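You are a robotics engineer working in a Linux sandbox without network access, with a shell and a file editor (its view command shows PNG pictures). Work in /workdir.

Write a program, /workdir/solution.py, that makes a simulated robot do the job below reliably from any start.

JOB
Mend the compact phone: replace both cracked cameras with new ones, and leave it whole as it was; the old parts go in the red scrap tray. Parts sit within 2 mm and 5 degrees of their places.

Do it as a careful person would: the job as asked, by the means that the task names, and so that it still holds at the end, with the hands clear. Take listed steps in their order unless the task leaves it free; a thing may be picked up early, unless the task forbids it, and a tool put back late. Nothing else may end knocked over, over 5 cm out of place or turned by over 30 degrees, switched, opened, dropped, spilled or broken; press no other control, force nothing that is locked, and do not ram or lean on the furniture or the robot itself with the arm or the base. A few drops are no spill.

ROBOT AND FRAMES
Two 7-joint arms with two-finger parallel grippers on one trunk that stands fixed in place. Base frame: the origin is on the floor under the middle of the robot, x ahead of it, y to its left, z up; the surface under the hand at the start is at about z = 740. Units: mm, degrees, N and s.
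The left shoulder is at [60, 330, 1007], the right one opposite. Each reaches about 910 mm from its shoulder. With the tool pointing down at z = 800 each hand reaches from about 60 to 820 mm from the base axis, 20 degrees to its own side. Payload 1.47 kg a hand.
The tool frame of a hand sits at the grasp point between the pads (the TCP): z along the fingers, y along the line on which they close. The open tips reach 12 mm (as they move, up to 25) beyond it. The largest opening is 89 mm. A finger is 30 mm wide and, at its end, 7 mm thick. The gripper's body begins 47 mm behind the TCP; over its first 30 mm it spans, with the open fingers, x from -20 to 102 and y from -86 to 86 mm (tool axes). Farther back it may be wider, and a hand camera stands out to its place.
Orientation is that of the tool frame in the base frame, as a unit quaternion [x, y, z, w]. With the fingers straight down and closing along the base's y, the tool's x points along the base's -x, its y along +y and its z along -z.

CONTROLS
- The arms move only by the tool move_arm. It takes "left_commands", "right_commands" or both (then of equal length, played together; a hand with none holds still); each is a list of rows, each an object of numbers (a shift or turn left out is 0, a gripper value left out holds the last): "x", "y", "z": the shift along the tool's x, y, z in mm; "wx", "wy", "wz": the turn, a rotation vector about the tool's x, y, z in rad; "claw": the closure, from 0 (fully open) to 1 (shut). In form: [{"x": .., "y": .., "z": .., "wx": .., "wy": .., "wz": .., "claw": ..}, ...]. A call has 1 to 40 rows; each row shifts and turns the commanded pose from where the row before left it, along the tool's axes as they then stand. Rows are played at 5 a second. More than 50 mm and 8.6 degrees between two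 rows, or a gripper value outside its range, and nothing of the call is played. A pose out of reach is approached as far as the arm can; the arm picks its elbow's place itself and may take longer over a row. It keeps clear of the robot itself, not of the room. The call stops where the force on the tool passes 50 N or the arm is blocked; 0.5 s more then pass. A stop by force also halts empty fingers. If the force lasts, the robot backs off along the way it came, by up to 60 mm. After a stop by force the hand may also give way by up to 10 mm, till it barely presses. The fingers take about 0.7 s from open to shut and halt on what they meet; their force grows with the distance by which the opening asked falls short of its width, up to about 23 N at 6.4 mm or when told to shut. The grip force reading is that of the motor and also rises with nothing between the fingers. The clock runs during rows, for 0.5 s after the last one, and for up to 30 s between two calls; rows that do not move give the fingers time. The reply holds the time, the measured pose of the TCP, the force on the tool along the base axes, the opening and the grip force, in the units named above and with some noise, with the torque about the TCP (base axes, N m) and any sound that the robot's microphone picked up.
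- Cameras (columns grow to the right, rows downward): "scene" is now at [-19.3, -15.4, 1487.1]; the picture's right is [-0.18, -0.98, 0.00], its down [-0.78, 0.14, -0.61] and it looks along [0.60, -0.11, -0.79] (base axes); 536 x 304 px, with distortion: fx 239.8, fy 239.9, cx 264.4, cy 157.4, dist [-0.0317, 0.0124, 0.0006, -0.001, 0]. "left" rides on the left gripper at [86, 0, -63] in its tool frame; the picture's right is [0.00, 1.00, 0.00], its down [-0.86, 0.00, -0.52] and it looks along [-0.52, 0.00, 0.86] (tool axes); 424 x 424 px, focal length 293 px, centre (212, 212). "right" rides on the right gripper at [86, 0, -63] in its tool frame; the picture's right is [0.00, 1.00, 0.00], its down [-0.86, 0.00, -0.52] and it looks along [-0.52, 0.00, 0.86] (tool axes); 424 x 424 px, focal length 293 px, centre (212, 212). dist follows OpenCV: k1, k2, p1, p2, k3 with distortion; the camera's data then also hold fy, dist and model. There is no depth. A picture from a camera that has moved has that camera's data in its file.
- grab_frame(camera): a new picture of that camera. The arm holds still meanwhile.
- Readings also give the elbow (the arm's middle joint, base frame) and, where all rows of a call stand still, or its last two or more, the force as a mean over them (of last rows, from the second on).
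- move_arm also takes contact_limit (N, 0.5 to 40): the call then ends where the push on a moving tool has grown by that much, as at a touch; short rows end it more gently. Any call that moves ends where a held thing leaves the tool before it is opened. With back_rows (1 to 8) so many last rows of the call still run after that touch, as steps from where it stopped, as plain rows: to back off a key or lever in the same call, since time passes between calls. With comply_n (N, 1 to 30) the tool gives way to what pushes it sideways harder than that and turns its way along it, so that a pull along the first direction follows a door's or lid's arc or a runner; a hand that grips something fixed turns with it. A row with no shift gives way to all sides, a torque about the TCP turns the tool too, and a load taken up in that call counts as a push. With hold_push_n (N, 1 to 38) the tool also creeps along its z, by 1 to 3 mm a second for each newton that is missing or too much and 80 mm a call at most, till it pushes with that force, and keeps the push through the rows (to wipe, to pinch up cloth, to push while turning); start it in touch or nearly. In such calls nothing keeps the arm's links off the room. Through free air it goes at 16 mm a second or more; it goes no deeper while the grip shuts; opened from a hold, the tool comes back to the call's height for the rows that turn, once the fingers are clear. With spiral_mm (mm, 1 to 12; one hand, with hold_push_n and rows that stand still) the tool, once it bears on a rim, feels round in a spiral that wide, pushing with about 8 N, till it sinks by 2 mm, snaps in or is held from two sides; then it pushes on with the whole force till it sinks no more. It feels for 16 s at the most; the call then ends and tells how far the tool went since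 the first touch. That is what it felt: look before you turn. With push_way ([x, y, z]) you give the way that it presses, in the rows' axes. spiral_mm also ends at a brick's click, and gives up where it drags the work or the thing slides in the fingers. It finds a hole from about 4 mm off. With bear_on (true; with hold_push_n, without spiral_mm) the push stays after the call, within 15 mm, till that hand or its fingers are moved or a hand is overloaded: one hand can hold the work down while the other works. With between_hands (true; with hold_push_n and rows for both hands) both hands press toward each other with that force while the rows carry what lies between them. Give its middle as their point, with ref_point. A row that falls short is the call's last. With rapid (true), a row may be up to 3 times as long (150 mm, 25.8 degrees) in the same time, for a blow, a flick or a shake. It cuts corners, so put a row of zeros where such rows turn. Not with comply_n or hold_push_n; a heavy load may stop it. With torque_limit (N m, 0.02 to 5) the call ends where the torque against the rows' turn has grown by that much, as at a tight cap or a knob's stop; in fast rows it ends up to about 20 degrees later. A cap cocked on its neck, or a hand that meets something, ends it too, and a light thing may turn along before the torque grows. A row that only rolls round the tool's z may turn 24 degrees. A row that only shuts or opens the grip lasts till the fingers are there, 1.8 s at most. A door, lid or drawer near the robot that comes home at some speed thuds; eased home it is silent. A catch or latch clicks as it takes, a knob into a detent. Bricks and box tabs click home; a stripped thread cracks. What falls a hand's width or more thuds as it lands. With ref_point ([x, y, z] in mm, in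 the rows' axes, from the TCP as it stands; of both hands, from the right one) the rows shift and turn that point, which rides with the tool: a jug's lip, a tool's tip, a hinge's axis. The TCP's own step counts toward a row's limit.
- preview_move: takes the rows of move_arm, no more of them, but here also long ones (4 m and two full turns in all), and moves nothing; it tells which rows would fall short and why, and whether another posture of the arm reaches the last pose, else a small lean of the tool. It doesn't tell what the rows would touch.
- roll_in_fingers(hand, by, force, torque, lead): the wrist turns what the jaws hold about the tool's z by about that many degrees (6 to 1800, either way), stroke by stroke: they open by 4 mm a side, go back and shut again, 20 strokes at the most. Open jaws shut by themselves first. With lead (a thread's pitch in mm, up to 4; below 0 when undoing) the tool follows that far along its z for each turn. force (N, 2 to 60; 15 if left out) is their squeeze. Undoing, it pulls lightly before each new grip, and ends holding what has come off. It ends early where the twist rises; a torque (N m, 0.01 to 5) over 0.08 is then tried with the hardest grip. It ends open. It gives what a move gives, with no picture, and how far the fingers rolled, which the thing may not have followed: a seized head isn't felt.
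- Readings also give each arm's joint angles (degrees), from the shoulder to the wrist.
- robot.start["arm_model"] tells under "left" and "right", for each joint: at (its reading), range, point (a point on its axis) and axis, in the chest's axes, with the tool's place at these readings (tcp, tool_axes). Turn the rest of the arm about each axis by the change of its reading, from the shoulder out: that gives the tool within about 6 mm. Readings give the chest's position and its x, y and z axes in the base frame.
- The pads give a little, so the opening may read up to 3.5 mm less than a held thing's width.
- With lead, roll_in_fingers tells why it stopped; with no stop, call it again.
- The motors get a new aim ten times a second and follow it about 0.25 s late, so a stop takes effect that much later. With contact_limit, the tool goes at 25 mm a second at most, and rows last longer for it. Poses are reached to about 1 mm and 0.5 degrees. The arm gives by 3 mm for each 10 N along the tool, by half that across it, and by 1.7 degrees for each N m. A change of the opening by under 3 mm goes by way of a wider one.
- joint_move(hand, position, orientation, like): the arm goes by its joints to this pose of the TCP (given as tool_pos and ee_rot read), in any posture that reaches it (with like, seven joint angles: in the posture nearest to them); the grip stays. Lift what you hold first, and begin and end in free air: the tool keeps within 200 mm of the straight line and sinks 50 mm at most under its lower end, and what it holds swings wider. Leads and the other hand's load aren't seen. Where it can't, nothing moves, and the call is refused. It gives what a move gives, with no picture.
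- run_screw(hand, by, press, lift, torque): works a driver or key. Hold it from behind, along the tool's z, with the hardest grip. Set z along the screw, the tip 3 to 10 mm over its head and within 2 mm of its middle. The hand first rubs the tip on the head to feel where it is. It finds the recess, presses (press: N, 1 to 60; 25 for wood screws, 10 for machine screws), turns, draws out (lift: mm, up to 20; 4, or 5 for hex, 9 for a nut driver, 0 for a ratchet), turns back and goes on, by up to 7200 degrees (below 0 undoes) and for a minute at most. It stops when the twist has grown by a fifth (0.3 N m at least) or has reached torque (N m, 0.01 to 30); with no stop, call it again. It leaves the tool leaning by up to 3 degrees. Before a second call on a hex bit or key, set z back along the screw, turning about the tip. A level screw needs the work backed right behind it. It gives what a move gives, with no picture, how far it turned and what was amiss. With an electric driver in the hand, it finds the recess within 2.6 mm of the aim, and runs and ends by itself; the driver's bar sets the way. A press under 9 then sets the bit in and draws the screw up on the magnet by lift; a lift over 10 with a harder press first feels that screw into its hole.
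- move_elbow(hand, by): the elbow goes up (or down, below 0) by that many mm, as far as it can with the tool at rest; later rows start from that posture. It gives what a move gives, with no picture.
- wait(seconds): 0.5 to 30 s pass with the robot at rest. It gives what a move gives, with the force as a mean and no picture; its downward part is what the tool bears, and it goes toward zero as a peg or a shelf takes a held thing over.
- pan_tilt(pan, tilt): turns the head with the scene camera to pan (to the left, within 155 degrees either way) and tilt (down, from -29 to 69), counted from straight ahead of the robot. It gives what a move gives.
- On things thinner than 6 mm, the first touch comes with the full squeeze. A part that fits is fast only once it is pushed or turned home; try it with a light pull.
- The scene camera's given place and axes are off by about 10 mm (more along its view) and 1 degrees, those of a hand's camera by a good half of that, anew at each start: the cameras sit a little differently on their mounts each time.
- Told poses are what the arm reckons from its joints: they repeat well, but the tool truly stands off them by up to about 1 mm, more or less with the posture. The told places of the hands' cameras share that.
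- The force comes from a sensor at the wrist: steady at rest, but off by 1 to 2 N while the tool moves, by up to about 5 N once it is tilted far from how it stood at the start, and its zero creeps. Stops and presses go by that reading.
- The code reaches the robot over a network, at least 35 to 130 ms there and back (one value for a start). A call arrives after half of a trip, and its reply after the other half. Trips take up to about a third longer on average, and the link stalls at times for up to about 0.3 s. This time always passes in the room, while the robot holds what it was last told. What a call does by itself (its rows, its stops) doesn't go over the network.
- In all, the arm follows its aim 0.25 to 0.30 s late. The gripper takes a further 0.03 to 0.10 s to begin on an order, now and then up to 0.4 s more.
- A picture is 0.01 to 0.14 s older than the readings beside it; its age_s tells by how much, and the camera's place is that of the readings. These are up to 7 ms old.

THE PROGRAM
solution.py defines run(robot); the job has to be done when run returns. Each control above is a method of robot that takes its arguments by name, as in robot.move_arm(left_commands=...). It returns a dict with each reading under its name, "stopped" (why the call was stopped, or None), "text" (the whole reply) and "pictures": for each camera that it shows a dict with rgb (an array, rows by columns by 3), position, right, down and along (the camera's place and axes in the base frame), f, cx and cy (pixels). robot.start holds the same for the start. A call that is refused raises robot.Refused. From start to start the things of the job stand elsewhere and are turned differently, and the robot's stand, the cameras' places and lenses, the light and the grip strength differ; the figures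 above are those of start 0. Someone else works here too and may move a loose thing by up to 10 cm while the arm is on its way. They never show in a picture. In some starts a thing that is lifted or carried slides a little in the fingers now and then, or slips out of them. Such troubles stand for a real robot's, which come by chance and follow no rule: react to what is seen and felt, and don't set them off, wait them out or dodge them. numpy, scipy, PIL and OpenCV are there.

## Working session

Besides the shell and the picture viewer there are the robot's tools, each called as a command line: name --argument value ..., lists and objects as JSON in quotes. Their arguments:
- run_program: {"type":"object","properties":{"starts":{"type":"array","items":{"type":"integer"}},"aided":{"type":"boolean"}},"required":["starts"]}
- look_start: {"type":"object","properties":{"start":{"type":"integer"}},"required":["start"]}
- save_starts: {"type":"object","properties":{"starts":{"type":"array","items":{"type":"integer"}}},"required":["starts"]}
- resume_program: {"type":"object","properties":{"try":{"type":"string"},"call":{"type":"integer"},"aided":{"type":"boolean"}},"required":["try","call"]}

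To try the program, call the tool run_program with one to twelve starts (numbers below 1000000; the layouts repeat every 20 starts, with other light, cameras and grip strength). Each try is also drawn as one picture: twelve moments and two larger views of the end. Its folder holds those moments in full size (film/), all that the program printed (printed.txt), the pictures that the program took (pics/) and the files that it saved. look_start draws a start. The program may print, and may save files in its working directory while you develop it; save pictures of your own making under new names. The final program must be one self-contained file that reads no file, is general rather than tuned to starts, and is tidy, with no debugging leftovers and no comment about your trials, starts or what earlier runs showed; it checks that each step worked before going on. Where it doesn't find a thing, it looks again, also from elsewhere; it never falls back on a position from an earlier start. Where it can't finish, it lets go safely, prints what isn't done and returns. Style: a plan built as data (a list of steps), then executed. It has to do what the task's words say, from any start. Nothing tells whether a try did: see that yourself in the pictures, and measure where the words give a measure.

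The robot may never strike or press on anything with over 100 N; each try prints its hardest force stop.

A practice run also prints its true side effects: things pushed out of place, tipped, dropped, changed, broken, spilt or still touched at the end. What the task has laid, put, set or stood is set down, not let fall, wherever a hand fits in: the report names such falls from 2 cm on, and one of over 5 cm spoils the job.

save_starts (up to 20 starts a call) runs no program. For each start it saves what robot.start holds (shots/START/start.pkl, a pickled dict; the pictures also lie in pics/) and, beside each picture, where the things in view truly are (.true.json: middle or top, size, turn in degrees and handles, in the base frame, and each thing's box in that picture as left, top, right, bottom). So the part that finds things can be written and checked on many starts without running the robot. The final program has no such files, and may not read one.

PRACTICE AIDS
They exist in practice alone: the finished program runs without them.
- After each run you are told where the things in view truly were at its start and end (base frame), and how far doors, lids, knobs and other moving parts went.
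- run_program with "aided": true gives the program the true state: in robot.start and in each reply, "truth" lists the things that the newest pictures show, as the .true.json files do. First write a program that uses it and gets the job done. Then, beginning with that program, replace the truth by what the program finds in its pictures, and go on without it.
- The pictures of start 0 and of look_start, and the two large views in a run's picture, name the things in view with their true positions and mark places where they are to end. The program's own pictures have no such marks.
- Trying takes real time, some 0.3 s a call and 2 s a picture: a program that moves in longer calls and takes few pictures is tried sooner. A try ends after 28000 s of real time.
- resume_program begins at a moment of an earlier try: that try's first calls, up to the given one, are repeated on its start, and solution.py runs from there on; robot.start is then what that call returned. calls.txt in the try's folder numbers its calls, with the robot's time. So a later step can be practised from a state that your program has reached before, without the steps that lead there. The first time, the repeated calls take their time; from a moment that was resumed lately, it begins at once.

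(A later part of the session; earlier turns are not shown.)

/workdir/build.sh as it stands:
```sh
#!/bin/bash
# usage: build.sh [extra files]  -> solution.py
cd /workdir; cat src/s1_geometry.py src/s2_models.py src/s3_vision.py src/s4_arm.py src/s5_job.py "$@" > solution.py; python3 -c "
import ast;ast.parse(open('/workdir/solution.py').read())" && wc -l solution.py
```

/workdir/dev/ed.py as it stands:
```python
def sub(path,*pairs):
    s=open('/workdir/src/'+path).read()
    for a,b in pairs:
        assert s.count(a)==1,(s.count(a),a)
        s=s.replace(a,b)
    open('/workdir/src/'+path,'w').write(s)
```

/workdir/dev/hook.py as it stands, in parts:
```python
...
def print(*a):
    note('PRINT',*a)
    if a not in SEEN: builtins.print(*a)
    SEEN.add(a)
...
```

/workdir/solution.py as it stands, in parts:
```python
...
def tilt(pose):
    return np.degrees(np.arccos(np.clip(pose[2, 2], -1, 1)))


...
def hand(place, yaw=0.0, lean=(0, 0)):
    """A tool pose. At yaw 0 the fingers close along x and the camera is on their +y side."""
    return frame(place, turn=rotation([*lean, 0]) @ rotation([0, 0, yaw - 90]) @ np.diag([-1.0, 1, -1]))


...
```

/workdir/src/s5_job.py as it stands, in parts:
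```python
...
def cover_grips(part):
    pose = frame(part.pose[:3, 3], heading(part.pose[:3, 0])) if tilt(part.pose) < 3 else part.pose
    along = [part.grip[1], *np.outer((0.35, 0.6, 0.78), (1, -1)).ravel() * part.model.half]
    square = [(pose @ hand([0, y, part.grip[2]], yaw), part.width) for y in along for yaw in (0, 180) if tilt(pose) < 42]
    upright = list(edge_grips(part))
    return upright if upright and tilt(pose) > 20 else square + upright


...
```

```bash
cd /workdir; sed -n 340,660p src/s5_job.py
```

```text
        needed = 2 * (np.abs(part.model.corners[:, :2]).max(0) + [30, 18]) * scale
        free = np.argwhere(cv2.dilate(taken, np.ones(needed.astype(int)), borderValue=1) == 0)
        places = np.c_[middle[:2] - half + free / scale, np.full(len(free), self.table)]
        for place in sorted(places, key=lambda place: norm(place - part.pose[:3, 3])):
            if (all(arm.reaches(hand(place + [0, 0, 25]), 30) for arm in arms)
                    and all(norm(place - other) > 60 for other in shunned)):
                return place
        raise Setback(f'there is no room to lay the {part.name} down')

    # ------------------------------------------------------------ handling

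    def obstruction(self, part, grip, width, opening):
        """How far other things stand up over the level of the fingertips, in the space that these need."""
        across = np.outer((-1, 1), np.linspace(width / 2 + 1, opening / 2 + 8, 5)).ravel()
        tips = apply(grip, grid(span(16, 4), across, [finger_reach(opening)]))
        depth = max(self.table - tips[:, 2].min() - 2, 0)
        for thing in self.others(part):
            local = apply(inv(thing.pose), tips)
            for solid in thing.model.solids:
                under = (local @ solid.walls.T < solid.offsets[:-2]).all(1)
                depth = (solid.high[0, 2] - local[under, 2]).max(initial=depth)
        return depth

    def grip_for(self, part, arm):
        """The best tool pose for that arm to take the part, with the width and opening; or None."""
        seated = self.seated(part, 2)
        rooms = [part.room] if self.over_phone(part.pose[:3, 3], 0) else [15, part.room]
        choices = [(grip, width, width + room) for grip, width in grips(part, seated) for room in rooms
                   if arm.turns_to(grip) and arm.reaches(grip)]

        def drawbacks(choice):
            return sum(alike(choice[0], failed) for failed in self.failed_grips), self.obstruction(part, *choice) // 1

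        return min(choices[:1] if seated else choices, key=drawbacks, default=None)

    def hover(self, part):
        """Brings the open hand over the part and measures it from there. Gives the grip and its width."""
        arm = self.arm
        for _ in range(5):
            choice, expected = self.grip_for(part, arm), part.pose
            require(choice, f'the {part.name} lies out of reach')
            grip, width, opening = choice
            arm.travel(grip, opening)
            arm.settle()
            if not self.recheck(arm.view(), part):
                self.search(part)
            elif alike(part.pose, expected):
                grip = part.pose @ inv(expected) @ grip
                arm.travel(grip)
                return grip, width
        raise Setback(f'the {part.name} does not stay in one place')

    def push_free(self, cover):
        """Pushes a long cover lengthwise if it lies so close to the phone that the fingers find no room."""
        arm, choice = self.arm, self.grip_for(cover, self.arm)
        if choice and lowest(cover.model, cover.pose) < self.table + 12 and self.obstruction(cover, *choice) > 3:
            way = cover.pose[:3, 1] * [1, 1, 0]
            way *= np.copysign(1 / norm(way), way @ (cover.pose - self.phone.pose)[:3, 3])
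            behind = hand(cover.pose[:3, 3] - 86 * way + [0, 0, finger_reach(0) + 2], heading(way))
            if arm.reaches(behind):
                arm.travel(behind, gap=0, rest=2)
                arm.feel_down(behind, 0, step=1.2)
                arm.move(frame(46 * way) @ stance_pose(arm.aim), step=4, touch=10)
                cover.pose, cover.doubtful, cover.fallen = frame(35 * way) @ cover.pose, True, False
                self.locate(cover)

    def beside_post(self, part):
        return (self.board.pose is not None and norm((part.pose - self.board.pose)[:2, 3]) < 60
                and lowest(part.model, part.pose) < self.table + POST_TOP - 2)

    def grasp(self, part):
        arm = self.arm
        if part is self.back:
            self.push_free(part)
        elif self.beside_post(part):
            self.locate(self.board)
        if not self.traceable(part):
            self.watch(part)
        grip, width = self.hover(part)
        self.failed_grips.append(grip)
        if arm.feel_down(grip, 0, step=1) > 2:
            arm.move(raised(stance_pose(arm.aim), 1.5), gap=width + 3, rest=3)
            require(arm.feel_down(grip, 0, step=1) < 8, f'the fingers do not get down to the {part.name}')
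        arm.set_gap(0)
        if not (3 < arm.gap < 25 if part.model.small else abs(arm.gap - width) < 4):
            arm.set_gap(arm.gap + 6)
            raise Setback(f'the fingers missed the {part.name}')
        self.freed += self.seated(part, 2)
        arm.part, arm.held, part.fast = part, inv(arm.tool) @ part.pose, False
        arm.held[1, 3] = (inv(grip) @ part.pose)[1, 3]
        arm.move(raised(stance_pose(arm.aim), 6), step=1.5)
        arm.rise()
        self.failed_grips.pop()

    def well_held(self, part):
        """Whether the part is held so that it can be set into the phone."""
        error = hand(part.grip) @ self.arm.held
        return norm(rotation_vector(error)) < 12 and norm(error[:3, 3]) < 4 and abs(self.arm.gap - part.width) < 0.9

    def take(self, part, arm):
        """Gets the part into that hand, well held unless it is scrap; if need be by way of the mat."""
        for _ in range(6):
            self.use(arm if self.grip_for(part, arm) else self.left if arm is self.right else self.right)
            self.grasp(part)
            if self.arm is arm and (part in self.cracked or self.well_held(part)):
                return
            self.lay_down([arm, self.arm])
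            self.locate(part)
        raise Setback(f'the {part.name} cannot be gripped as it has to be')

    def set_down_pose(self, place):
        """The tool pose that sets the held part square on the place, or tips a fallen new camera toward upright."""
        arm, part = self.arm, self.arm.part
        goal = frame(place) @ inv(arm.held)
        if part.model.small or tilt(hand(place) @ arm.held) > 20:
            yaw = heading(level_frame(hand(place) @ arm.held)[:3, 0])
            goal = hand(place, -yaw)
            if part in self.fresh and arm is self.right and tilt(part.pose) > 45 and abs(yaw) < 15:
                goal = hand(place, lean=(60, 0))
            goal[:2, 3] += (place - (goal @ arm.held)[:3, 3])[:2]
        tips = apply(goal, grid((-14.3, 15.85), (0,), (finger_reach(arm.gap) - 0.8,)))
        return raised(goal, self.table - min(lowest(part.model, goal @ arm.held), *tips[:, 2]))

    def lay_down(self, arms):
        """Sets what the hand holds on a bare place of the mat that those arms reach."""
        arm, part, tried = self.arm, self.arm.part, []
        while len(tried) < 3:
            tried.append(self.clearing(part, arms, tried))
            goal = self.set_down_pose(tried[-1])
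            arm.travel(goal)
            if arm.feel_down(goal, 4, step=1.2) < 3:
                break
        arm.release(max(arm.gap, part.width) + 12)
        part.pose, part.doubtful = resting(part.model, part.pose, self.table), tilt(part.pose) > 10

    def tray_drop(self, arm):
        """A tool pose that sets a camera on a free place in the tray, if the arm reaches one."""
        places = apply(self.tray.pose, grid(span(30, 10), span(24, 12), [TRAY_FLOOR]))
        places = [place for place in places if all(norm(other.pose[:2, 3] - place[:2]) > 34
                                                   for other in self.cracked if self.in_tray(other))]
        place = min(places, key=lambda place: norm(place - arm.shoulder))
        for angle in range(0, 33, 4):
            goal = arm.leaning(place, arm.bearing(place) - 90 if angle else 0, angle)
            goal[:3, 3] += [0, 0, 15 * np.sin(np.radians(angle))] - 30 * goal[:3, 2]
            if arm.reaches(goal, 5):
                return goal
        return None

    def measure_held(self, part):
        """Measures the part in the fingers, and the phone under it, in one picture."""
        arm = self.arm
        view = arm.view()
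        if part is not self.back and self.undisturbed:
            score, pose = rate([view], LANDMARK, self.seat(self.battery), [0.5, 0.5, 0.1, 0.02, 0.02, 0.1])
            if score > LIKELY:
                self.phone.pose = pose @ inv(frame(self.battery.seat))
        expected = view.tool @ arm.held
        score, pose = rate([view], part.model, expected, [0.5, 2, 0.1, 0.1, 0.1, 1] if part.model.small else FREE)
        require(score > LIKELY and (not part.model.small or norm((pose - expected)[:3, 3]) < 1.7),
                f'the {part.name} has moved in the fingers')
        arm.held = inv(view.tool) @ pose

    def insert(self, part):
        """Lowers the held part into its seat and lets go of it there."""
        arm = self.arm
        if part.model.small:
            arm.held[:3, :3] = inv(hand(part.grip))[:3, :3]
        arm.travel(self.seat(part) @ inv(arm.held))
        arm.settle()
        for _ in range(4):
            arm.move(raised(self.seat(part) @ inv(arm.held), 7), step=4, rest=2)
            self.measure_held(part)
            require(not part.model.small or self.well_held(part), f'the {part.name} has to be gripped anew')
            goal = self.seat(part) @ inv(arm.held)
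            arm.move(raised(goal, 7))
            arm.feel_down(goal, 1.5)
            if arm.tool[2, 3] < max(goal[2, 3] + 2.2, self.table + 30.4 + finger_reach(arm.gap)):
                arm.release(part.width + part.room)
                part.pose = resting(part.model, part.pose, self.seat(part)[2, 3] + 0.5)
                return
        raise Setback(f'the {part.name} does not go into its seat')

    def press(self, part):
        """Presses the part home with shut fingers, little by little, till its catch is heard."""
        arm = self.arm
        goal = self.seat(part) @ hand(np.add(part.button, [0, 0, finger_reach(0)]))
        arm.travel(goal, gap=0, rest=2)
        require(not arm.move(raised(goal, 3), step=3, touch=3), f'the {part.name} stands too high')
        unloaded = arm.push
        for height in np.arange(2.4, -8, -0.6):
            if arm.move(raised(goal, height), touch=8) or self.snapped() or arm.push > unloaded + 8:
                break
        arm.move(raised(goal, 6), step=2, rest=2)

    def seated(self, part, within):
        return misplacement(part.model, part.pose, self.seat(part)) < within

    # ------------------------------------------------------------ the steps

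    def survey(self):
        self.use(self.right)
        first_views = [arm.first_view for arm in self.arms]
        self.glance(self.phone, first_views)
        self.search(self.phone)
        middle = apply(self.phone.pose, [0, -10, 33])
        views = [self.right.look(middle, yaw, 160, gap) for yaw, gap in ((50, FULLY_OPEN), (0, 40))]
        self.right.mount, self.phone.pose, share = calibrate(views, self.right.mount, self.phone.pose)
        require(share > 0.6, 'the phone could not be measured')
        self.table = self.right.table = self.left.table = self.phone.pose[2, 3]
        for part in (self.back, self.antenna, self.battery, *self.cracked):
            part.pose = self.seat(part)
        while self.back.grip[1] > -40 and not self.right.reaches(self.back.pose @ hand(self.back.grip), 8):
            self.back.grip, self.back.button = (np.add(at, [0, -5, 0]) for at in (self.back.grip, self.back.button))
        self.overview = self.right.look(self.phone.pose[:3, 3] + [-110, -20, 0], 0, 380)
        self.glance(self.board, [self.overview])
        self.glance(self.tray, first_views)

    def take_off(self, cover):
        self.use(self.right)
        self.locate(cover)
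        if not self.clear_of_phone(cover):
            self.grasp(cover)
            self.lay_down([self.right])
            self.locate(cover)
            require(self.clear_of_phone(cover), f'the {cover.name} is still on the phone')

    def scrap(self, part):
        self.locate(self.tray)
        self.locate(part)
        if not self.in_tray(part):
            arm = next((arm for arm in self.arms if self.tray_drop(arm) is not None), None)
            require(arm, 'the tray is out of reach')
            self.take(part, arm)
            goal = self.tray_drop(arm)
            arm.travel(goal, rest=2)
            require(self.recheck(arm.view(), self.tray), 'the tray has been moved')
            arm.feel_down(goal, 10, step=1.2)
            arm.release(max(arm.gap, part.width) + 9)
            part.pose = resting(part.model, part.pose, self.table + TRAY_FLOOR)
            self.locate(part)
            require(self.in_tray(part), f'the {part.name} is not in the tray')

    def fit_in(self, part):
        if part.fast:
            return
        self.use(self.right)
        self.locate(part)
        if self.seated(part, 1.5):
            self.press(part)
        if not self.snapped():
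            self.take(part, self.right)
            self.insert(part)
        if not self.snapped():
            self.locate(part)
            require(self.seated(part, 1.5), f'the {part.name} lies askew')
            self.press(part)
        self.locate(part)
        require(self.snapped() and self.seated(part, 1.5), f'the {part.name} has not snapped in')
        part.fast = True

    def free_hand(self):
        """Sets down whatever the hand holds, and lifts the hand clear."""
        arm = self.arm
        if arm.part:
            with suppress(Setback):
                self.lay_down([arm])
        if arm.part:
            arm.feel_down(self.set_down_pose(np.r_[arm.aim[:2], self.table]), 4)
            arm.release(arm.gap + 6)
        arm.rise()

    def stand_back(self):
        self.arm.travel(self.arm.home, FULLY_OPEN)


def execute(job, plan, reopening, troubles):
    """Works through the plan and gives the steps that are left. A step that fails is tried
    again; if a knock loosens parts, the work starts anew at the step that opens the phone."""
    at, setbacks = 0, [0] * len(plan)
    while at < len(plan) and setbacks[at] < ATTEMPTS:
        words, action, *arguments = plan[at]
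        try:
            job.free_hand()
            action(*arguments)
            at += 1
        except troubles as trouble:
            print(f'{words}: {trouble}')
            setbacks[at] += getattr(trouble, 'weight', 1)
            job.doubt()
        if job.jolted() and at >= reopening:
            print(f'{words}: other parts were heard to come loose')
            at = reopening
            setbacks[at] += 1
    return plan[at:]


def run(robot):
    job, troubles = Job(robot), (Setback, robot.Refused)
    survey = [('find the phone', job.survey),
              ('find the first new camera', job.locate, job.fresh[0]),
              ('find the second new camera', job.locate, job.fresh[1])]
    repair = [('take off the back cover', job.take_off, job.back),
              ('take off the antenna cover', job.take_off, job.antenna),
              ('scrap the first cracked camera', job.scrap, job.cracked[0]),
              ('scrap the second cracked camera', job.scrap, job.cracked[1]),
              ('see that the battery is fast', job.fit_in, job.battery),
              ('fit the first new camera', job.fit_in, job.fresh[0]),
              ('fit the second new camera', job.fit_in, job.fresh[1]),
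              ('fit the antenna cover', job.fit_in, job.antenna),
              ('fit the back cover', job.fit_in, job.back),
              ('see that the first cracked camera is in the tray', job.scrap, job.cracked[0]),
              ('see that the second cracked camera is in the tray', job.scrap, job.cracked[1])]
    undone = execute(job, survey + repair, len(survey), troubles)
    undone += execute(job, [('stand back', job.stand_back)], 1, troubles)
    print('Not done: ' + '; '.join(step[0] for step in undone) if undone else 'The phone is mended.')
```

```bash
cd /workdir; cat dev/hook.py; cat dev/sum.sh; cat dev/x5.py; cat runs/040_start29/trace.txt | head -60
```

```text
# ================= development only
import pickle, time, traceback, builtins
np.set_printoptions(suppress=True, precision=1, linewidth=220)
LOG=[]; TXT=[]; JOB=[None]; DEPTH=[0]; TRUTH={}
def note(*a):
    j=JOB[0]; t=max(x.reading['clock'] for x in j.arms) if j else 0
    TXT.append('%5.0f '%t+' '*DEPTH[0]+' '.join(str(x) for x in a))
SEEN=set()
def print(*a):
    note('PRINT',*a)
    if a not in SEEN: builtins.print(*a)
    SEEN.add(a)
def show(x):
    if isinstance(x,Thing): return x.name
    if isinstance(x,Arm): return x.side
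    if isinstance(x,np.ndarray) and x.shape==(4,4): return 'T(%.1f %.1f %.1f y%.1f t%.1f)'%(*x[:3,3],heading(x[:3,0]),tilt(x))
    if isinstance(x,(float,np.floating)): return '%.2f'%x
    if isinstance(x,View): return 'v%d'%getattr(x,'n',-1)
    if isinstance(x,(list,tuple)): return '['+' '.join(show(y) for y in x[:4])+']'
    if isinstance(x,Model): return [k for k,v in globals().items() if v is x][0]
    return str(x)
def traced(cls,name,after=None,before=True):
    f=getattr(cls,name)
    def g(self,*a,**k):
        if before: note(name,*[show(x) for x in a]); DEPTH[0]+=1
        try: r=f(self,*a,**k)
        finally:
            if before: DEPTH[0]-=1
        if after: note(name,'->',after(self,r,*a))
        return r
    setattr(cls,name,g)
ATTEMPTS=10
traced(Job,'push_free',lambda s,r,c:'',False)
traced(Arm,'unfold',lambda s,r:s.joints,False)
for n in ('survey','take_off','scrap','fit_in','search','grasp','lay_down','insert','press'): traced(Job,n)
LAST=[0]
_rate=rate; RATES=[]
def rate(*a):
    r=_rate(*a); RATES.append(r[0]); return r
def best(): 
    b=max(RATES) if RATES else -1; RATES.clear(); return '%.2f'%b
def rel(self,t):
    s=show(t.pose) if t.pose is not None else 'None'
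    if isinstance(t,Part) and t.pose is not None and misplacement(t.model,t.pose,self.seat(t))<8:
        d=inv(self.seat(t))@t.pose; s+=' seat %s y%.1f mis %.2f'%(d[:3,3],heading(d[:3,0]),misplacement(t.model,t.pose,self.seat(t)))
    return s
traced(Job,'recheck',lambda s,r,v,t:'%s %s %s %s %s'%(t.name,show(v),r,best(),rel(s,t)),False)
traced(Job,'inspect',lambda s,r,t,g,y:(best(),'%s at %s: %s'%(t.name,g[:3,3],show(r)))[1],False)
traced(Job,'confirm',lambda s,r,t,*a:'%s %s %s %s'%(t.name,r,best(),rel(s,t)),False)
traced(Job,'sightings',lambda s,r,v,t,*a:(best(),'%s %s %s'%(t.name,show(v),show(r[:2])))[1],False)
traced(Job,'measure_held',lambda s,r,p:'%s %s held %s rot %s phone %s'%(np.round(RATES,2).tolist(),best(),(hand(p.grip)@s.arm.held)[:3,3].round(2).tolist(),rotation_vector(hand(p.grip)@s.arm.held),show(s.phone.pose)),False)
traced(Arm,'feel_down',lambda s,r,g,*a:'%.2f xy %s F %s gap %.1f'%(r,(s.tool-g)[:2,3],s.reading[s.side+'_wrist_force'],s.gap),False)
traced(Arm,'set_gap',lambda s,r,*g:'%.1f F %s'%(s.gap,s.reading[s.side+'_wrist_force']),False)
_call=Arm.call
def call(self,control,**k):
    g=self.gap; r=_call(self,control,**k)
    for l in r['text'].split('\n'):
        if l.startswith('heard') or 'out of reach' in l: note('~',l.replace('approached as far as the arm can:','')[:90],'F',self.reading[self.side+'_wrist_force'],'z %.1f'%self.tool[2,3])
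    if r.get('stopped') and 'contact_limit' not in k: note('~ STOP',r['stopped'][:140])
    if self.part and abs(g-self.gap)>.35: note('~ gap %.1f -> %.1f at'%(g,self.gap),self.tool[:3,3])
    self.last=r
    return r
Arm.call=call
_view=Arm.view
CPU_LIMIT=230
def view(self):
    if time.process_time()>CPU_LIMIT or len(LOG)>190: raise RuntimeError('dev limit')
    v=_view(self); v.n=len(LOG); r=self.last
    tr=[o for o in r.get('truth',[]) if any(w in o['name'] for w in ('camera','cover','tray','spares','battery'))]
    LOG.append(dict(tag='v%d'%v.n,cam=self.side,pic=r['pictures'][self.side],p=self.tool[:3,3],gap=self.gap,joints=self.joints,bearing=self.bearing(self.aim),truth=tr,mount=self.mount,t=self.reading['clock'],
        things={t.name+str(i):t.pose for i,t in enumerate([JOB[0].phone,JOB[0].tray,JOB[0].board]+JOB[0].parts)}))
    for o in tr:
        key=(tuple(o['centre']),o['yaw'],o['tilt'])
        old=TRUTH.setdefault(o['name'],[])
        if key not in old: old.append(key); note('   *',o['name'],*key)
    return v
Arm.view=view
_init=Job.__init__
def init(self,robot): _init(self,robot); JOB[0]=self
Job.__init__=init
_run=run
def run(robot):
    t=time.time()
    try: _run(robot)
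    except Exception: print(traceback.format_exc()[-(40 if 'dev limit' in traceback.format_exc()[-30:] else 600):])
    finally:
        builtins.print('cpu %.0f'%time.process_time(),'clock',TXT[-1][:6],'pics',len(LOG))
        pickle.dump(LOG,open('log.pkl','wb')); open('trace.txt','w').write('\n'.join(TXT)+'\n')
#!/bin/bash
# notable lines of a batch
for d in /workdir/runs/$1_*; do echo "== $(basename $d)"; grep -E 'PRINT|~ gap|STOP|False|thud|reach|pop, |snap, ' $d/trace.txt | cut -c1-${2:-150} | head -${3:-14}; done

# staged drops: the first carry of a named part ends with a drop at a given place in the phone's frame
PLAN=None; DONE=[]
CASES={(680,-50):[('back cover',(-70.5,-10,14),0)],
       (580,-100):[('antenna cover',(-36,-50,40),0)],
       (630,-50):[('antenna cover',(-31,-30,40),0)],
       (630,-100):[('antenna cover',(-10,-75,40),0),('back cover',(-52,-30,42),0)],
       (580,-50):[('back cover',(-25,-60,42),0),('antenna cover',(-44,-20,40),0)]}
_travel=Arm.travel
def travel(self,goal,gap=None,rest=0):
    j=JOB[0]
    if self.part:
        key=tuple(int(round(v/50)*50+(30 if i==0 else 0)) for i,v in enumerate(j.phone.pose[:2,3]-[30,0]))
        for name,at,lean in CASES.get(key,[]):
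            if name==self.part.name and name not in DONE:
                DONE.append(name); part=self.part
                pose=frame(apply(j.phone.pose,at),turn=rotation([0,lean,0]))@inv(self.held)
                if not self.reaches(pose,5): pose=self.leaning(pose[:3,3]+[0,0,4],self.bearing(pose[:3,3])-90,25)
                self.head_for(pose); self.move(pose,10,rest=1)
                self.part=None; self.set_gap(self.gap+8); self.move(raised(stance_pose(self.aim),25)); self.set_gap(0); self.part=part
                builtins.print('DROP',name,at); note('PRINT DROP',name,at,show(self.tool))
                self.check_load()
    return _travel(self,goal,gap,rest)
Arm.travel=travel
    0 survey
    6  unfold -> [4.2, -2.0, -0.5, 117.1, 0.0, 65.0, -86.5]
    6  sightings -> phone v-1 [[0.97 T(680.0 -49.5 739.8 y179.4 t0.0)] [0.97 T(679.4 -49.6 740.5 y179.6 t0.0)]]
    6  sightings -> phone v-1 [[0.73 T(679.3 -50.1 737.1 y-0.1 t0.0)] [0.73 T(679.6 -50.2 736.9 y-0.2 t0.0)]]
    6  search phone
   11      * fresh camera (518.0, -273.0, 755.0) -59.0 0
   11      * fresh camera (561.0, -248.0, 755.0) -59.0 0
   11      * back cover (680.0, -50.0, 771.0) -90.0 0
   11      * cracked camera (667.0, -97.0, 771.0) -90.0 0
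   11      * cracked camera (693.0, -97.0, 771.0) -90.0 0
   11      * red scrap tray (730.0, 185.0, 750.0) -90.0 0
   11      * spares board (541.0, -265.0, 745.0) -59.0 0
   11      * front cover (588.0, 460.0, 749.0) -90.0 0
   11   sightings -> phone v0 [[0.90 T(678.4 -50.7 739.8 y-0.2 t0.0)] [0.47 T(678.4 -50.5 740.0 y179.8 t0.0)]]
   16   sightings -> phone v1 [[0.96 T(679.5 -50.8 739.1 y-0.3 t0.1)] [0.46 T(679.5 -50.8 739.1 y179.7 t0.1)]]
   16   inspect -> phone at [678.4 -50.7 739.8]: [0.92 T(679.5 -50.8 739.2 y-0.3 t0.1)]
   16   confirm -> phone True -1.00 T(679.5 -50.8 739.2 y-0.3 t0.1)
   22  sightings -> spares board v5 [[0.98 T(540.7 -269.2 739.5 y30.7 t0.1)] [0.98 T(540.7 -269.2 739.5 y-149.3 t0.1)]]
   22  sightings -> scrap tray v-1 [[0.00 T(408.5 -151.0 739.8 y80.7 t0.0)] [0.00 T(408.5 -151.0 739.8 y-99.3 t0.0)]]
   22  sightings -> scrap tray v-1 [[0.84 T(737.3 187.1 733.2 y179.7 t0.0)] [0.84 T(737.3 187.1 733.2 y-0.3 t0.0)]]
   22 search new camera
   29  sightings -> new camera v6 [[0.86 T(563.1 -254.0 747.4 y30.3 t0.0)] [0.86 T(563.1 -254.0 747.4 y30.1 t0.0)]]
   34  sightings -> new camera v7 [[0.87 T(562.7 -253.1 749.1 y30.4 t0.0)] [0.87 T(562.7 -253.1 749.1 y30.6 t0.0)]]
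   34  inspect -> new camera at [ 563.1 -254.   747.4]: [0.82 T(562.7 -252.2 750.6 y30.6 t0.0)]
   34  confirm -> new camera True -1.00 T(562.7 -252.2 750.6 y30.6 t0.0)
   34 search new camera
   37  sightings -> new camera v9 [[0.80 T(518.5 -281.1 746.2 y31.1 t0.0)] [0.80 T(518.5 -280.9 746.4 y31.6 t0.0)]]
   42  sightings -> new camera v10 [[0.87 T(519.8 -278.7 749.2 y30.7 t0.0)] [0.87 T(519.8 -278.7 749.1 y30.6 t0.0)]]
   42  inspect -> new camera at [ 518.5 -281.1  746.2]: [0.84 T(519.9 -277.9 750.6 y30.7 t0.0)]
   42  confirm -> new camera True -1.00 T(519.9 -277.9 750.6 y30.7 t0.0)
   42 take_off back cover
   45  recheck -> back cover v12 True 0.97 T(679.5 -50.7 765.4 y-0.0 t0.1) seat [-0.3 -0.2 -0.1] y-0.0 mis 0.43
   45  grasp back cover
   45   push_free -> 
   50   recheck -> back cover v14 True 0.93 T(679.8 -50.6 765.2 y-0.0 t0.1) seat [ 0.1 -0.1 -0.2] y-0.0 mis 0.16
   54   feel_down -> 0.06 xy [ 0.1 -0. ] F [0.7, 0.1, -0.1] gap 71.6
   56   set_gap -> 60.1 F [0.5, 0.0, -0.1]
   58   ~ heard: pop F [0.2, 0.1, 0.0] z 794.6
   59  lay_down [right]
   62   ~ STOP stopped in row 4 (right hand): the force on the tool passed its limit at 50 N (the readings are from after the stop); the commanded pose is 
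   62 PRINT take off the back cover: the arm was stopped on its way
   62 lay_down [right]
   70  feel_down -> 0.08 xy [0.1 0.8] F [0.1, 0.1, 0.2] gap 60.1
   71  set_gap -> 72.5 F [0.4, 0.2, 0.3]
   72 take_off back cover
   74     * grey battery (680.0, -42.0, 769.0) -90.0 0
   74     * antenna cover (680.0, -91.0, 770.0) -90.0 0
   74     * back cover (576.0, -63.0, 745.0) -90.0 0
   74  recheck -> back cover v15 True 0.96 T(575.3 -63.9 739.4 y-0.0 t0.0)
   74 take_off antenna cover
   78  sightings -> antenna cover v16 [[0.98 T(679.5 -90.9 767.0 y0.0 t0.0)] [0.98 T(679.5 -90.9 767.0 y0.0 t0.0)]]
   78  inspect -> antenna cover at [679.8 -91.4 766.6]: [0.88 T(679.5 -90.7 767.8 y-0.2 t0.9)]
   78  confirm -> antenna cover True -1.00 T(679.5 -90.7 767.8 y-0.2 t0.9) seat [-0.2  0.8  1.1] y-0.2 mis 0.93
   78  grasp antenna cover
   85   recheck -> antenna cover v19 True 0.94 T(679.6 -91.0 767.4 y-0.2 t0.8) seat [-0.2  0.4  0.8] y-0.2 mis 0.58
   89   feel_down -> -0.21 xy [-0.2 -0.1] F [0.4, 0.1, 0.0] gap 53.9
   90   set_gap -> 45.9 F [0.1, -0.1, 2.2]
   92   ~ heard: pop F [0.4, 0.1, 0.1] z 797.8
   92  lay_down [right]
  100   feel_down -> 1.14 xy [0.4 0.4] F [0.2, 0.1, 0.3] gap 45.9
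```

```bash
cd /workdir; grep -nE 'cracked|PRINT|~' runs/040_start53/trace.txt | cut -c1-190 | head -60; echo; grep -nE -B12 -A12 'has not snapped' runs/040_start33/trace.txt | cut -c1-170
```

```text
9:   11      * cracked camera (567.0, -97.0, 771.0) -90.0 0
10:   11      * cracked camera (593.0, -97.0, 771.0) -90.0 0
38:   58   ~ heard: pop F [0.2, -0.1, -0.3] z 794.1
42:   64   PRINT DROP back cover (-25, -60, 42) T(554.3 -114.5 830.2 y89.8 t179.9)
43:   64 PRINT take off the back cover: the back cover slipped out of the fingers
73:  116   ~ heard: pop F [-0.1, 0.0, -0.5] z 797.2
77:  123   PRINT DROP antenna cover (-44, -20, 40) T(534.7 -69.2 828.3 y90.0 t179.4)
78:  123 PRINT take off the antenna cover: the antenna cover slipped out of the fingers
97:  167 scrap cracked camera
101:  179  sightings -> cracked camera v32 [[0.79 T(566.2 -101.8 765.8 y-0.0 t0.0)] [0.79 T(566.2 -101.8 765.8 y0.2 t0.0)]]
102:  179  inspect -> cracked camera at [ 566.  -102.3  764.7]: [0.80 T(566.2 -102.0 765.3 y0.1 t0.0)]
103:  179  confirm -> cracked camera True -1.00 T(566.2 -102.0 765.3 y0.1 t0.0) seat [0.2 0.3 0.6] y0.1 mis 0.36
104:  179  grasp cracked camera
105:  186   recheck -> cracked camera v35 True 0.73 T(566.2 -102.2 765.2 y0.4 t0.0) seat [0.2 0.  0.5] y0.4 mis 0.22
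108:  192   ~ heard: pop F [-0.1, -0.3, -0.4] z 800.2
109:  196     * cracked camera (603.0, 165.0, 784.0) -138.0 4
113:  206     * cracked camera (603.0, 165.0, 748.0) -137.0 0
114:  206  recheck -> cracked camera v37 True 0.79 T(598.9 161.2 742.8 y-47.0 t0.0)
115:  206 scrap cracked camera
117:  213  sightings -> cracked camera v39 [[0.72 T(592.0 -102.5 764.4 y0.0 t0.0)] [0.71 T(591.9 -102.6 764.3 y-0.6 t0.0)]]
118:  213  inspect -> cracked camera at [ 592.  -102.2  764.7]: [0.75 T(592.2 -101.6 765.5 y0.3 t0.0)]
119:  213  confirm -> cracked camera True -1.00 T(592.2 -101.6 765.5 y0.3 t0.0) seat [0.1 0.7 0.8] y0.3 mis 0.74
120:  213  grasp cracked camera
121:  221   recheck -> cracked camera v42 True 0.74 T(592.2 -101.5 765.4 y0.1 t0.0) seat [0.2 0.7 0.7] y0.1 mis 0.78
124:  227   ~ heard: pop F [-0.6, 0.0, -0.2] z 800.7
125:  232     * cracked camera (603.0, 200.0, 785.0) -136.0 8
129:  241     * cracked camera (661.0, 184.0, 748.0) 159.0 0
130:  241     * cracked camera (604.0, 201.0, 748.0) -135.0 0
131:  241  recheck -> cracked camera v44 True 0.78 T(599.1 197.4 742.8 y-45.1 t0.0)
149:  278   ~ heard: snap F [-0.3, -0.2, -0.3] z 798.6
168:  316   ~ heard: snap F [-0.3, -0.2, -0.1] z 799.5
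185:  355   ~ heard: snap F [-0.4, -0.2, 0.1] z 795.9
204:  402   ~ heard: snap F [-0.3, -0.5, 1.9] z 797.5
206:  406 scrap cracked camera
208:  410  recheck -> cracked camera v73 False 0.00 T(598.9 161.2 742.8 y-47.0 t0.0)
209:  410  search cracked camera
210:  411   sightings -> cracked camera v74 [[0.85 T(655.8 185.5 741.8 y-109.9 t0.0)] [0.85 T(655.8 185.5 741.8 y-109.7 t0.0)]]
211:  417   sightings -> cracked camera v75 [[0.85 T(655.6 185.8 742.9 y-109.8 t0.0)] [0.85 T(655.6 185.8 742.9 y-110.0 t0.0)]]
212:  417   inspect -> cracked camera at [655.8 185.5 741.8]: [0.85 T(655.7 185.7 742.5 y-110.1 t0.0)]
213:  417   confirm -> cracked camera True -1.00 T(655.7 185.7 742.5 y-110.1 t0.0)
214:  417 scrap cracked camera
216:  422  recheck -> cracked camera v78 True 0.79 T(599.2 197.6 742.8 y-45.1 t0.0)
217:  427 PRINT The phone is mended.

200-  360   feel_down -> 2.19 xy [-0.  -0.1] F [-1.1, -0.4, 0.5] gap 74.8
201-  364   feel_down -> 0.09 xy [-0.   0.1] F [-0.1, 0.3, -0.4] gap 62.8
202-  365   set_gap -> 60.0 F [-0.2, 0.0, -0.5]
203-  368  insert back cover
204-  372      * back cover (580.0, -50.0, 778.0) -90.0 1
205-  372   measure_held -> [0.89] 0.89 held [0.01, -0.26, 0.05] rot [-1.8  0.2 -0.1] phone T(580.1 -50.3 740.5 y-0.2 t0.1)
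206-  376   feel_down -> 1.06 xy [0.3 0.2] F [-0.2, -0.1, -0.3] gap 60.0
207-  377   set_gap -> 72.4 F [-0.3, 0.1, -0.7]
208-  379     * back cover (580.0, -50.0, 772.0) -90.0 0
209-  379  recheck -> back cover v71 True 0.95 T(580.2 -49.7 767.5 y-0.5 t0.0) seat [0.1 0.6 1.1] y-0.3 mis 0.89
210-  379  press back cover
211-  395  recheck -> back cover v72 True 0.94 T(580.3 -49.8 767.4 y-0.5 t0.0) seat [0.2 0.5 1. ] y-0.3 mis 0.82
212:  395 PRINT fit the back cover: the back cover has not snapped in
213-  395 fit_in back cover
214-  399  sightings -> back cover v73 [[0.94 T(580.4 -49.6 767.6 y-0.5 t0.0)] [0.47 T(580.4 -49.5 767.5 y179.5 t0.0)]]
215-  399  inspect -> back cover at [580.3 -49.8 767.4]: [0.94 T(580.4 -49.6 767.5 y-0.5 t0.1)]
216-  399  confirm -> back cover True -1.00 T(580.4 -49.6 767.5 y-0.5 t0.1) seat [0.3 0.7 1. ] y-0.3 mis 1.04
217-  399  press back cover
218-  410   ~ heard: snap F [-1.0, -0.4, 2.6] z 798.7
219-  414  recheck -> back cover v75 True 0.95 T(580.1 -50.1 766.5 y-0.4 t0.1) seat [-0.   0.2  0. ] y-0.2 mis 0.40
220-  414 scrap cracked camera
221-  419  sightings -> scrap tray v76 [[0.85 T(630.1 185.3 739.8 y-0.2 t0.0)] [0.85 T(630.1 185.3 739.8 y179.8 t0.0)]]
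222-  419  inspect -> scrap tray at [630.1 184.6 739.6]: [0.84 T(630.1 185.4 739.8 y-0.1 t0.1)]
223-  419  confirm -> scrap tray True -1.00 T(630.1 185.4 739.8 y-0.1 t0.1)
224-  424  sightings -> cracked camera v78 [[0.81 T(600.2 161.1 743.6 y-47.8 t0.0)] [0.81 T(600.2 161.1 743.7 y-47.6 t0.0)]]
```

```bash
cd /workdir; cp -r src bak/src4; ./build.sh dev/hook.py; awk 'length>120 {print FILENAME": "FNR": "length}' src/*.py; python3 -m pyflakes --version; python3 -m flake8 --version; python3 -m pylint --version
```

```text
1415 solution.py
src/s5_job.py: 96: 121
python3.13: No module named pyflakes
python3.13: No module named flake8
python3.13: No module named pylint
```

```bash
cd /workdir/dev; python3 - <<'E'
from ed import sub
sub('../src/s5_job.py',("""    square = [(pose @ hand([0, y, part.grip[2]], yaw), part.width) for y in along for yaw in (0, 180) if tilt(pose) < 42]
""","""    square = [(pose @ hand([0, y, part.grip[2]], yaw), part.width)
              for y in along for yaw in (0, 180) if tilt(pose) < 42]
"""))
E
cd ..; ./build.sh; python3 - <<'E'
import ast,re,collections
src=open('/workdir/solution.py').read()
t=ast.parse(src)
names=collections.Counter(re.findall(r'[A-Za-z_]\w*',src))
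defs=set()
for n in ast.walk(t):
    if isinstance(n,(ast.FunctionDef,ast.ClassDef)): defs.add(n.name)
    if isinstance(n,ast.Name) and isinstance(n.ctx,ast.Store): defs.add(n.id)
    if isinstance(n,ast.Attribute) and isinstance(n.ctx,ast.Store): defs.add(n.attr)
    if isinstance(n,ast.alias): defs.add(n.asname or n.name)
print([d for d in defs if names[d]<2])
E
./build.sh dev/hook.py; cat dev/ed.py
```

```text
1326 solution.py
['run']
1416 solution.py
def sub(path,*pairs):
    s=open('/workdir/src/'+path).read()
    for a,b in pairs:
        assert s.count(a)==1,(s.count(a),a)
        s=s.replace(a,b)
    open('/workdir/src/'+path,'w').write(s)
```

run_program --starts '[212,213,214,215,216,217,218,219,223,230,221,227]' --aided true

```text
start 212: the program ran to its end; ended at 317 s after 247 calls; force stops 0; side effects: none; picture: runs/041_start212/film.png
truly, at the start (base frame, mm): fresh camera middle [486.0, -322.0, 755.0], turned -81.0 degrees; fresh camera middle [536.0, -315.0, 755.0], turned -81.0 degrees; back cover middle [580.0, -100.0, 771.0], turned -90.0 degrees; cracked camera middle [567.0, -147.0, 771.0], turned -90.0 degrees; cracked camera middle [593.0, -147.0, 771.0], turned -90.0 degrees; mend scrap top [630.0, 135.0, 744.0], turned -90.0 degrees; spares board middle [512.0, -323.0, 745.0], turned -81.0 degrees; red scrap tray middle [630.0, 135.0, 750.0], turned -90.0 degrees; screen window middle [570.0, 378.0, 752.0], turned -90.0 degrees; front cover middle [488.0, 410.0, 749.0], turned -90.0 degrees; call keypad middle [645.0, 368.0, 754.0], turned -90.0 degrees; fascia parts board middle [560.0, 410.0, 745.0], turned -90.0 degrees; number keypad middle [570.0, 446.0, 754.0], turned -90.0 degrees
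truly, at the end (base frame, mm): back cover middle [580.0, -100.0, 771.0], turned -90.0 degrees; cracked camera middle [602.0, 152.0, 748.0], turned -112.0 degrees; mend scrap top [630.0, 135.0, 744.0], turned -90.0 degrees; front cover middle [488.0, 410.0, 749.0], turned -90.0 degrees; spares board middle [512.0, -323.0, 745.0], turned -81.0 degrees; number keypad middle [570.0, 446.0, 754.0], turned -90.0 degrees; screen window middle [570.0, 378.0, 752.0], turned -90.0 degrees; fascia parts board middle [560.0, 410.0, 745.0], turned -90.0 degrees; back shell middle [475.0, 615.0, 745.0], turned -90.0 degrees; small screen middle [645.0, 438.0, 753.0], turned -90.0 degrees; call keypad middle [645.0, 368.0, 754.0], turned -90.0 degrees
The phone is mended.
cpu 18 clock   317  pics 60

start 213: the program ran to its end; ended at 310 s after 249 calls; force stops 0; side effects: none; picture: runs/041_start213/film.png
truly, at the start (base frame, mm): fresh camera middle [461.0, -170.0, 755.0], turned -57.0 degrees; fresh camera middle [503.0, -143.0, 755.0], turned -57.0 degrees; back cover middle [580.0, -50.0, 771.0], turned -90.0 degrees; cracked camera middle [567.0, -97.0, 771.0], turned -90.0 degrees; cracked camera middle [593.0, -97.0, 771.0], turned -90.0 degrees; mend scrap top [630.0, 185.0, 744.0], turned -90.0 degrees; spares board middle [485.0, -161.0, 745.0], turned -57.0 degrees; red scrap tray middle [630.0, 185.0, 750.0], turned -90.0 degrees; screen window middle [570.0, 428.0, 752.0], turned -90.0 degrees; front cover middle [488.0, 460.0, 749.0], turned -90.0 degrees; compact phone leaflet middle [823.0, -181.0, 873.0], turned -83.0 degrees; call keypad middle [645.0, 418.0, 754.0], turned -90.0 degrees; fascia parts board middle [560.0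, 460.0, 745.0], turned -90.0 degrees; number keypad middle [570.0, 496.0, 754.0], turned -90.0 degrees
truly, at the end (base frame, mm): back cover middle [580.0, -50.0, 771.0], turned -90.0 degrees; cracked camera middle [604.0, 164.0, 748.0], turned -138.0 degrees; mend scrap top [630.0, 185.0, 744.0], turned -90.0 degrees; front cover middle [488.0, 460.0, 749.0], turned -90.0 degrees; screen window middle [570.0, 428.0, 752.0], turned -90.0 degrees; number keypad middle [570.0, 496.0, 754.0], turned -90.0 degrees; fascia parts board middle [560.0, 460.0, 745.0], turned -90.0 degrees; back shell middle [475.0, 665.0, 745.0], turned -90.0 degrees; call keypad middle [645.0, 418.0, 754.0], turned -90.0 degrees; small screen middle [645.0, 488.0, 753.0], turned -90.0 degrees; spares board middle [485.0, -161.0, 745.0], turned -57.0 degrees
The phone is mended.
cpu 21 clock   310  pics 60

start 214: the program ran to its end; ended at 329 s after 258 calls; force stops 0; side effects: none; picture: runs/041_start214/film.png
truly, at the start (base frame, mm): fresh camera middle [611.0, -339.0, 755.0], turned -83.0 degrees; fresh camera middle [660.0, -332.0, 755.0], turned -83.0 degrees; back cover middle [580.0, -150.0, 771.0], turned -90.0 degrees; mend scrap top [630.0, 85.0, 744.0], turned -90.0 degrees; red scrap tray middle [630.0, 85.0, 750.0], turned -90.0 degrees
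truly, at the end (base frame, mm): fresh camera middle [593.0, -197.0, 771.0], turned -90.0 degrees; back cover middle [580.0, -150.0, 771.0], turned -90.0 degrees; mend scrap top [630.0, 85.0, 744.0], turned -90.0 degrees; front cover middle [488.0, 360.0, 749.0], turned -90.0 degrees; back shell middle [475.0, 565.0, 745.0], turned -90.0 degrees; number keypad middle [570.0, 396.0, 754.0], turned -90.0 degrees; fascia parts board middle [560.0, 360.0, 745.0], turned -90.0 degrees; screen window middle [570.0, 328.0, 752.0], turned -90.0 degrees; small screen middle [645.0, 388.0, 753.0], turned -90.0 degrees; spares board middle [636.0, -340.0, 745.0], turned -83.0 degrees; call keypad middle [645.0, 318.0, 754.0], turned -90.0 degrees
The phone is mended.
cpu 19 clock   329  pics 61

start 215: the program ran to its end; ended at 323 s after 260 calls; force stops 0; side effects: none; picture: runs/041_start215/film.png
truly, at the start (base frame, mm): fresh camera middle [623.0, -372.0, 755.0], turned -106.0 degrees; fresh camera middle [671.0, -385.0, 755.0], turned -106.0 degrees; back cover middle [630.0, -150.0, 771.0], turned -90.0 degrees; cracked camera middle [617.0, -197.0, 771.0], turned -90.0 degrees; mend scrap top [680.0, 85.0, 744.0], turned -90.0 degrees; red scrap tray middle [680.0, 85.0, 750.0], turned -90.0 degrees; spares board middle [646.0, -383.0, 745.0], turned -106.0 degrees; screen window middle [620.0, 328.0, 752.0], turned -90.0 degrees; front cover middle [538.0, 360.0, 749.0], turned -90.0 degrees; call keypad middle [695.0, 318.0, 754.0], turned -90.0 degrees; fascia parts board middle [610.0, 360.0, 745.0], turned -90.0 degrees
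truly, at the end (base frame, mm): back cover middle [630.0, -150.0, 771.0], turned -90.0 degrees; cracked camera middle [650.0, 67.0, 748.0], turned -87.0 degrees; mend scrap top [680.0, 85.0, 744.0], turned -90.0 degrees; front cover middle [538.0, 360.0, 749.0], turned -90.0 degrees; back shell middle [525.0, 565.0, 745.0], turned -90.0 degrees; number keypad middle [620.0, 396.0, 754.0], turned -90.0 degrees; fascia parts board middle [610.0, 360.0, 745.0], turned -90.0 degrees; screen window middle [620.0, 328.0, 752.0], turned -90.0 degrees; spares board middle [646.0, -383.0, 745.0], turned -106.0 degrees
The phone is mended.
cpu 18 clock   323  pics 61

start 216: the program ran to its end; ended at 317 s after 256 calls; force stops 0; side effects: none; picture: runs/041_start216/film.png
truly, at the start (base frame, mm): fresh camera middle [604.0, -234.0, 755.0], turned -73.0 degrees; fresh camera middle [652.0, -219.0, 755.0], turned -73.0 degrees; back cover middle [680.0, -50.0, 771.0], turned -90.0 degrees; cracked camera middle [667.0, -97.0, 771.0], turned -90.0 degrees; cracked camera middle [693.0, -97.0, 771.0], turned -90.0 degrees; mend scrap top [730.0, 185.0, 744.0], turned -90.0 degrees; spares board middle [630.0, -231.0, 745.0], turned -73.0 degrees; compact phone leaflet middle [925.0, -172.0, 873.0], turned -84.0 degrees; red scrap tray middle [730.0, 185.0, 750.0], turned -90.0 degrees
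truly, at the end (base frame, mm): back cover middle [680.0, -50.0, 771.0], turned -90.0 degrees; mend scrap top [730.0, 185.0, 744.0], turned -90.0 degrees; front cover middle [588.0, 460.0, 749.0], turned -90.0 degrees
The phone is mended.
cpu 19 clock   317  pics 61

start 217: the program ran to its end; ended at 329 s after 266 calls; force stops 0; side effects: none; picture: runs/041_start217/film.png
truly, at the start (base frame, mm): fresh camera middle [569.0, -188.0, 755.0], turned -59.0 degrees; fresh camera middle [612.0, -163.0, 755.0], turned -59.0 degrees; back cover middle [680.0, -50.0, 771.0], turned -90.0 degrees; mend scrap top [730.0, 185.0, 744.0], turned -90.0 degrees; spares board middle [593.0, -180.0, 745.0], turned -59.0 degrees; red scrap tray middle [730.0, 185.0, 750.0], turned -90.0 degrees; front cover middle [588.0, 460.0, 749.0], turned -90.0 degrees; screen window middle [670.0, 428.0, 752.0], turned -90.0 degrees
truly, at the end (base frame, mm): back cover middle [680.0, -50.0, 771.0], turned -90.0 degrees; mend scrap top [728.0, 188.0, 744.0], turned -92.0 degrees; front cover middle [588.0, 460.0, 749.0], turned -90.0 degrees
The phone is mended.
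cpu 24 clock   329  pics 64

start 218: the program ran to its end; ended at 316 s after 250 calls; force stops 0; side effects: none; picture: runs/041_start218/film.png
truly, at the start (base frame, mm): fresh camera middle [601.0, -201.0, 755.0], turned -97.0 degrees; fresh camera middle [651.0, -207.0, 755.0], turned -97.0 degrees; back cover middle [580.0, -50.0, 771.0], turned -90.0 degrees; mend scrap top [630.0, 185.0, 744.0], turned -90.0 degrees; red scrap tray middle [630.0, 185.0, 750.0], turned -90.0 degrees; spares board middle [625.0, -209.0, 745.0], turned -97.0 degrees
truly, at the end (base frame, mm): fresh camera middle [593.0, -97.0, 770.0], turned -90.0 degrees; fresh camera middle [567.0, -97.0, 771.0], turned -90.0 degrees; back cover middle [580.0, -50.0, 771.0], turned -90.0 degrees; mend scrap top [630.0, 185.0, 744.0], turned -90.0 degrees; front cover middle [488.0, 460.0, 749.0], turned -90.0 degrees; screen window middle [570.0, 428.0, 752.0], turned -90.0 degrees; number keypad middle [570.0, 496.0, 754.0], turned -90.0 degrees; fascia parts board middle [560.0, 460.0, 745.0], turned -90.0 degrees; back shell middle [475.0, 665.0, 745.0], turned -90.0 degrees; call keypad middle [645.0, 418.0, 754.0], turned -90.0 degrees; small screen middle [645.0, 488.0, 753.0], turned -90.0 degrees
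The phone is mended.
cpu 21 clock   316  pics 60

start 219: the program ran to its end; ended at 371 s after 295 calls; force stops 0; side effects: none; picture: runs/041_start219/film.png
truly, at the start (base frame, mm): fresh camera middle [593.0, -282.0, 755.0], turned -57.0 degrees; fresh camera middle [635.0, -255.0, 755.0], turned -57.0 degrees; back cover middle [630.0, -100.0, 771.0], turned -90.0 degrees; mend scrap top [680.0, 135.0, 744.0], turned -90.0 degrees; spares board middle [617.0, -272.0, 745.0], turned -57.0 degrees
truly, at the end (base frame, mm): fresh camera middle [643.0, -147.0, 771.0], turned -90.0 degrees; fresh camera middle [617.0, -147.0, 771.0], turned -90.0 degrees; back cover middle [630.0, -100.0, 771.0], turned -90.0 degrees; mend scrap top [680.0, 135.0, 744.0], turned -90.0 degrees; front cover middle [538.0, 410.0, 749.0], turned -90.0 degrees; back shell middle [525.0, 615.0, 745.0], turned -90.0 degrees; number keypad middle [620.0, 446.0, 754.0], turned -90.0 degrees; screen window middle [620.0, 378.0, 752.0], turned -90.0 degrees; fascia parts board middle [610.0, 410.0, 745.0], turned -90.0 degrees; spares board middle [617.0, -272.0, 745.0], turned -57.0 degrees
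fit the antenna cover: the antenna cover has not snapped in
The phone is mended.
cpu 27 clock   371  pics 71

start 223: the program ran to its end; ended at 410 s after 289 calls; force stops 0; side effects: none; picture: runs/041_start223/film.png
truly, at the start (base frame, mm): fresh camera middle [527.0, -85.0, 755.0], turned -84.0 degrees; fresh camera middle [577.0, -80.0, 755.0], turned -84.0 degrees; back cover middle [680.0, 50.0, 771.0], turned -90.0 degrees; mend scrap top [730.0, 285.0, 744.0], turned -90.0 degrees; spares board middle [553.0, -87.0, 745.0], turned -84.0 degrees; red scrap tray middle [730.0, 285.0, 750.0], turned -90.0 degrees
truly, at the end (base frame, mm): grey battery middle [680.0, 58.0, 769.0], turned -90.0 degrees; antenna cover middle [680.0, 9.0, 770.0], turned -90.0 degrees; back cover middle [680.0, 50.0, 771.0], turned -90.0 degrees; cracked camera middle [700.0, 314.0, 748.0], turned -90.0 degrees; cracked camera middle [699.0, 277.0, 748.0], turned -91.0 degrees; mend scrap top [730.0, 283.0, 744.0], turned -90.0 degrees; front cover middle [588.0, 560.0, 749.0], turned -90.0 degrees
scrap the first cracked camera: the cracked camera slipped out of the fingers
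The phone is mended.
cpu 34 clock   410  pics 73

start 230: the program ran to its end; ended at 379 s after 283 calls; force stops 0; side effects: none; picture: runs/041_start230/film.png
truly, at the start (base frame, mm): fresh camera middle [574.0, -154.0, 755.0], turned -67.0 degrees; fresh camera middle [620.0, -134.0, 755.0], turned -67.0 degrees; back cover middle [680.0, 0.0, 771.0], turned -90.0 degrees; mend scrap top [730.0, 235.0, 744.0], turned -90.0 degrees; spares board middle [599.0, -148.0, 745.0], turned -67.0 degrees; red scrap tray middle [730.0, 235.0, 750.0], turned -90.0 degrees
truly, at the end (base frame, mm): back cover middle [681.0, 0.0, 771.0], turned -90.0 degrees; cracked camera middle [702.0, 218.0, 748.0], turned -141.0 degrees; cracked camera middle [700.0, 267.0, 748.0], turned -90.0 degrees; mend scrap top [728.0, 237.0, 744.0], turned -92.0 degrees; front cover middle [588.0, 510.0, 749.0], turned -90.0 degrees
The phone is mended.
cpu 21 clock   379  pics 64

start 221: the program ran to its end; ended at 332 s after 258 calls; force stops 0; side effects: none; picture: runs/041_start221/film.png
truly, at the start (base frame, mm): fresh camera middle [618.0, -360.0, 755.0], turned -57.0 degrees; fresh camera middle [660.0, -333.0, 755.0], turned -57.0 degrees; back cover middle [630.0, -100.0, 771.0], turned -90.0 degrees; mend scrap top [680.0, 135.0, 744.0], turned -90.0 degrees; spares board middle [641.0, -350.0, 745.0], turned -57.0 degrees
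truly, at the end (base frame, mm): back cover middle [630.0, -100.0, 771.0], turned -90.0 degrees; mend scrap top [680.0, 135.0, 744.0], turned -90.0 degrees; front cover middle [538.0, 410.0, 749.0], turned -90.0 degrees; back shell middle [525.0, 615.0, 745.0], turned -90.0 degrees; number keypad middle [620.0, 446.0, 754.0], turned -90.0 degrees; screen window middle [620.0, 378.0, 752.0], turned -90.0 degrees; fascia parts board middle [610.0, 410.0, 745.0], turned -90.0 degrees; spares board middle [641.0, -350.0, 745.0], turned -57.0 degrees
The phone is mended.
cpu 20 clock   332  pics 61

start 227: the program ran to its end; ended at 316 s after 248 calls; force stops 0; side effects: none; picture: runs/041_start227/film.png
truly, at the start (base frame, mm): fresh camera middle [633.0, -324.0, 755.0], turned -111.0 degrees; fresh camera middle [679.0, -343.0, 755.0], turned -111.0 degrees; back cover middle [680.0, -150.0, 771.0], turned -90.0 degrees; mend scrap top [730.0, 85.0, 744.0], turned -90.0 degrees; red scrap tray middle [730.0, 85.0, 750.0], turned -90.0 degrees; spares board middle [654.0, -338.0, 745.0], turned -111.0 degrees
truly, at the end (base frame, mm): back cover middle [680.0, -150.0, 771.0], turned -90.0 degrees; mend scrap top [730.0, 85.0, 744.0], turned -90.0 degrees; front cover middle [588.0, 360.0, 749.0], turned -90.0 degrees; back shell middle [575.0, 565.0, 745.0], turned -90.0 degrees
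The phone is mended.
cpu 20 clock   316  pics 60
```

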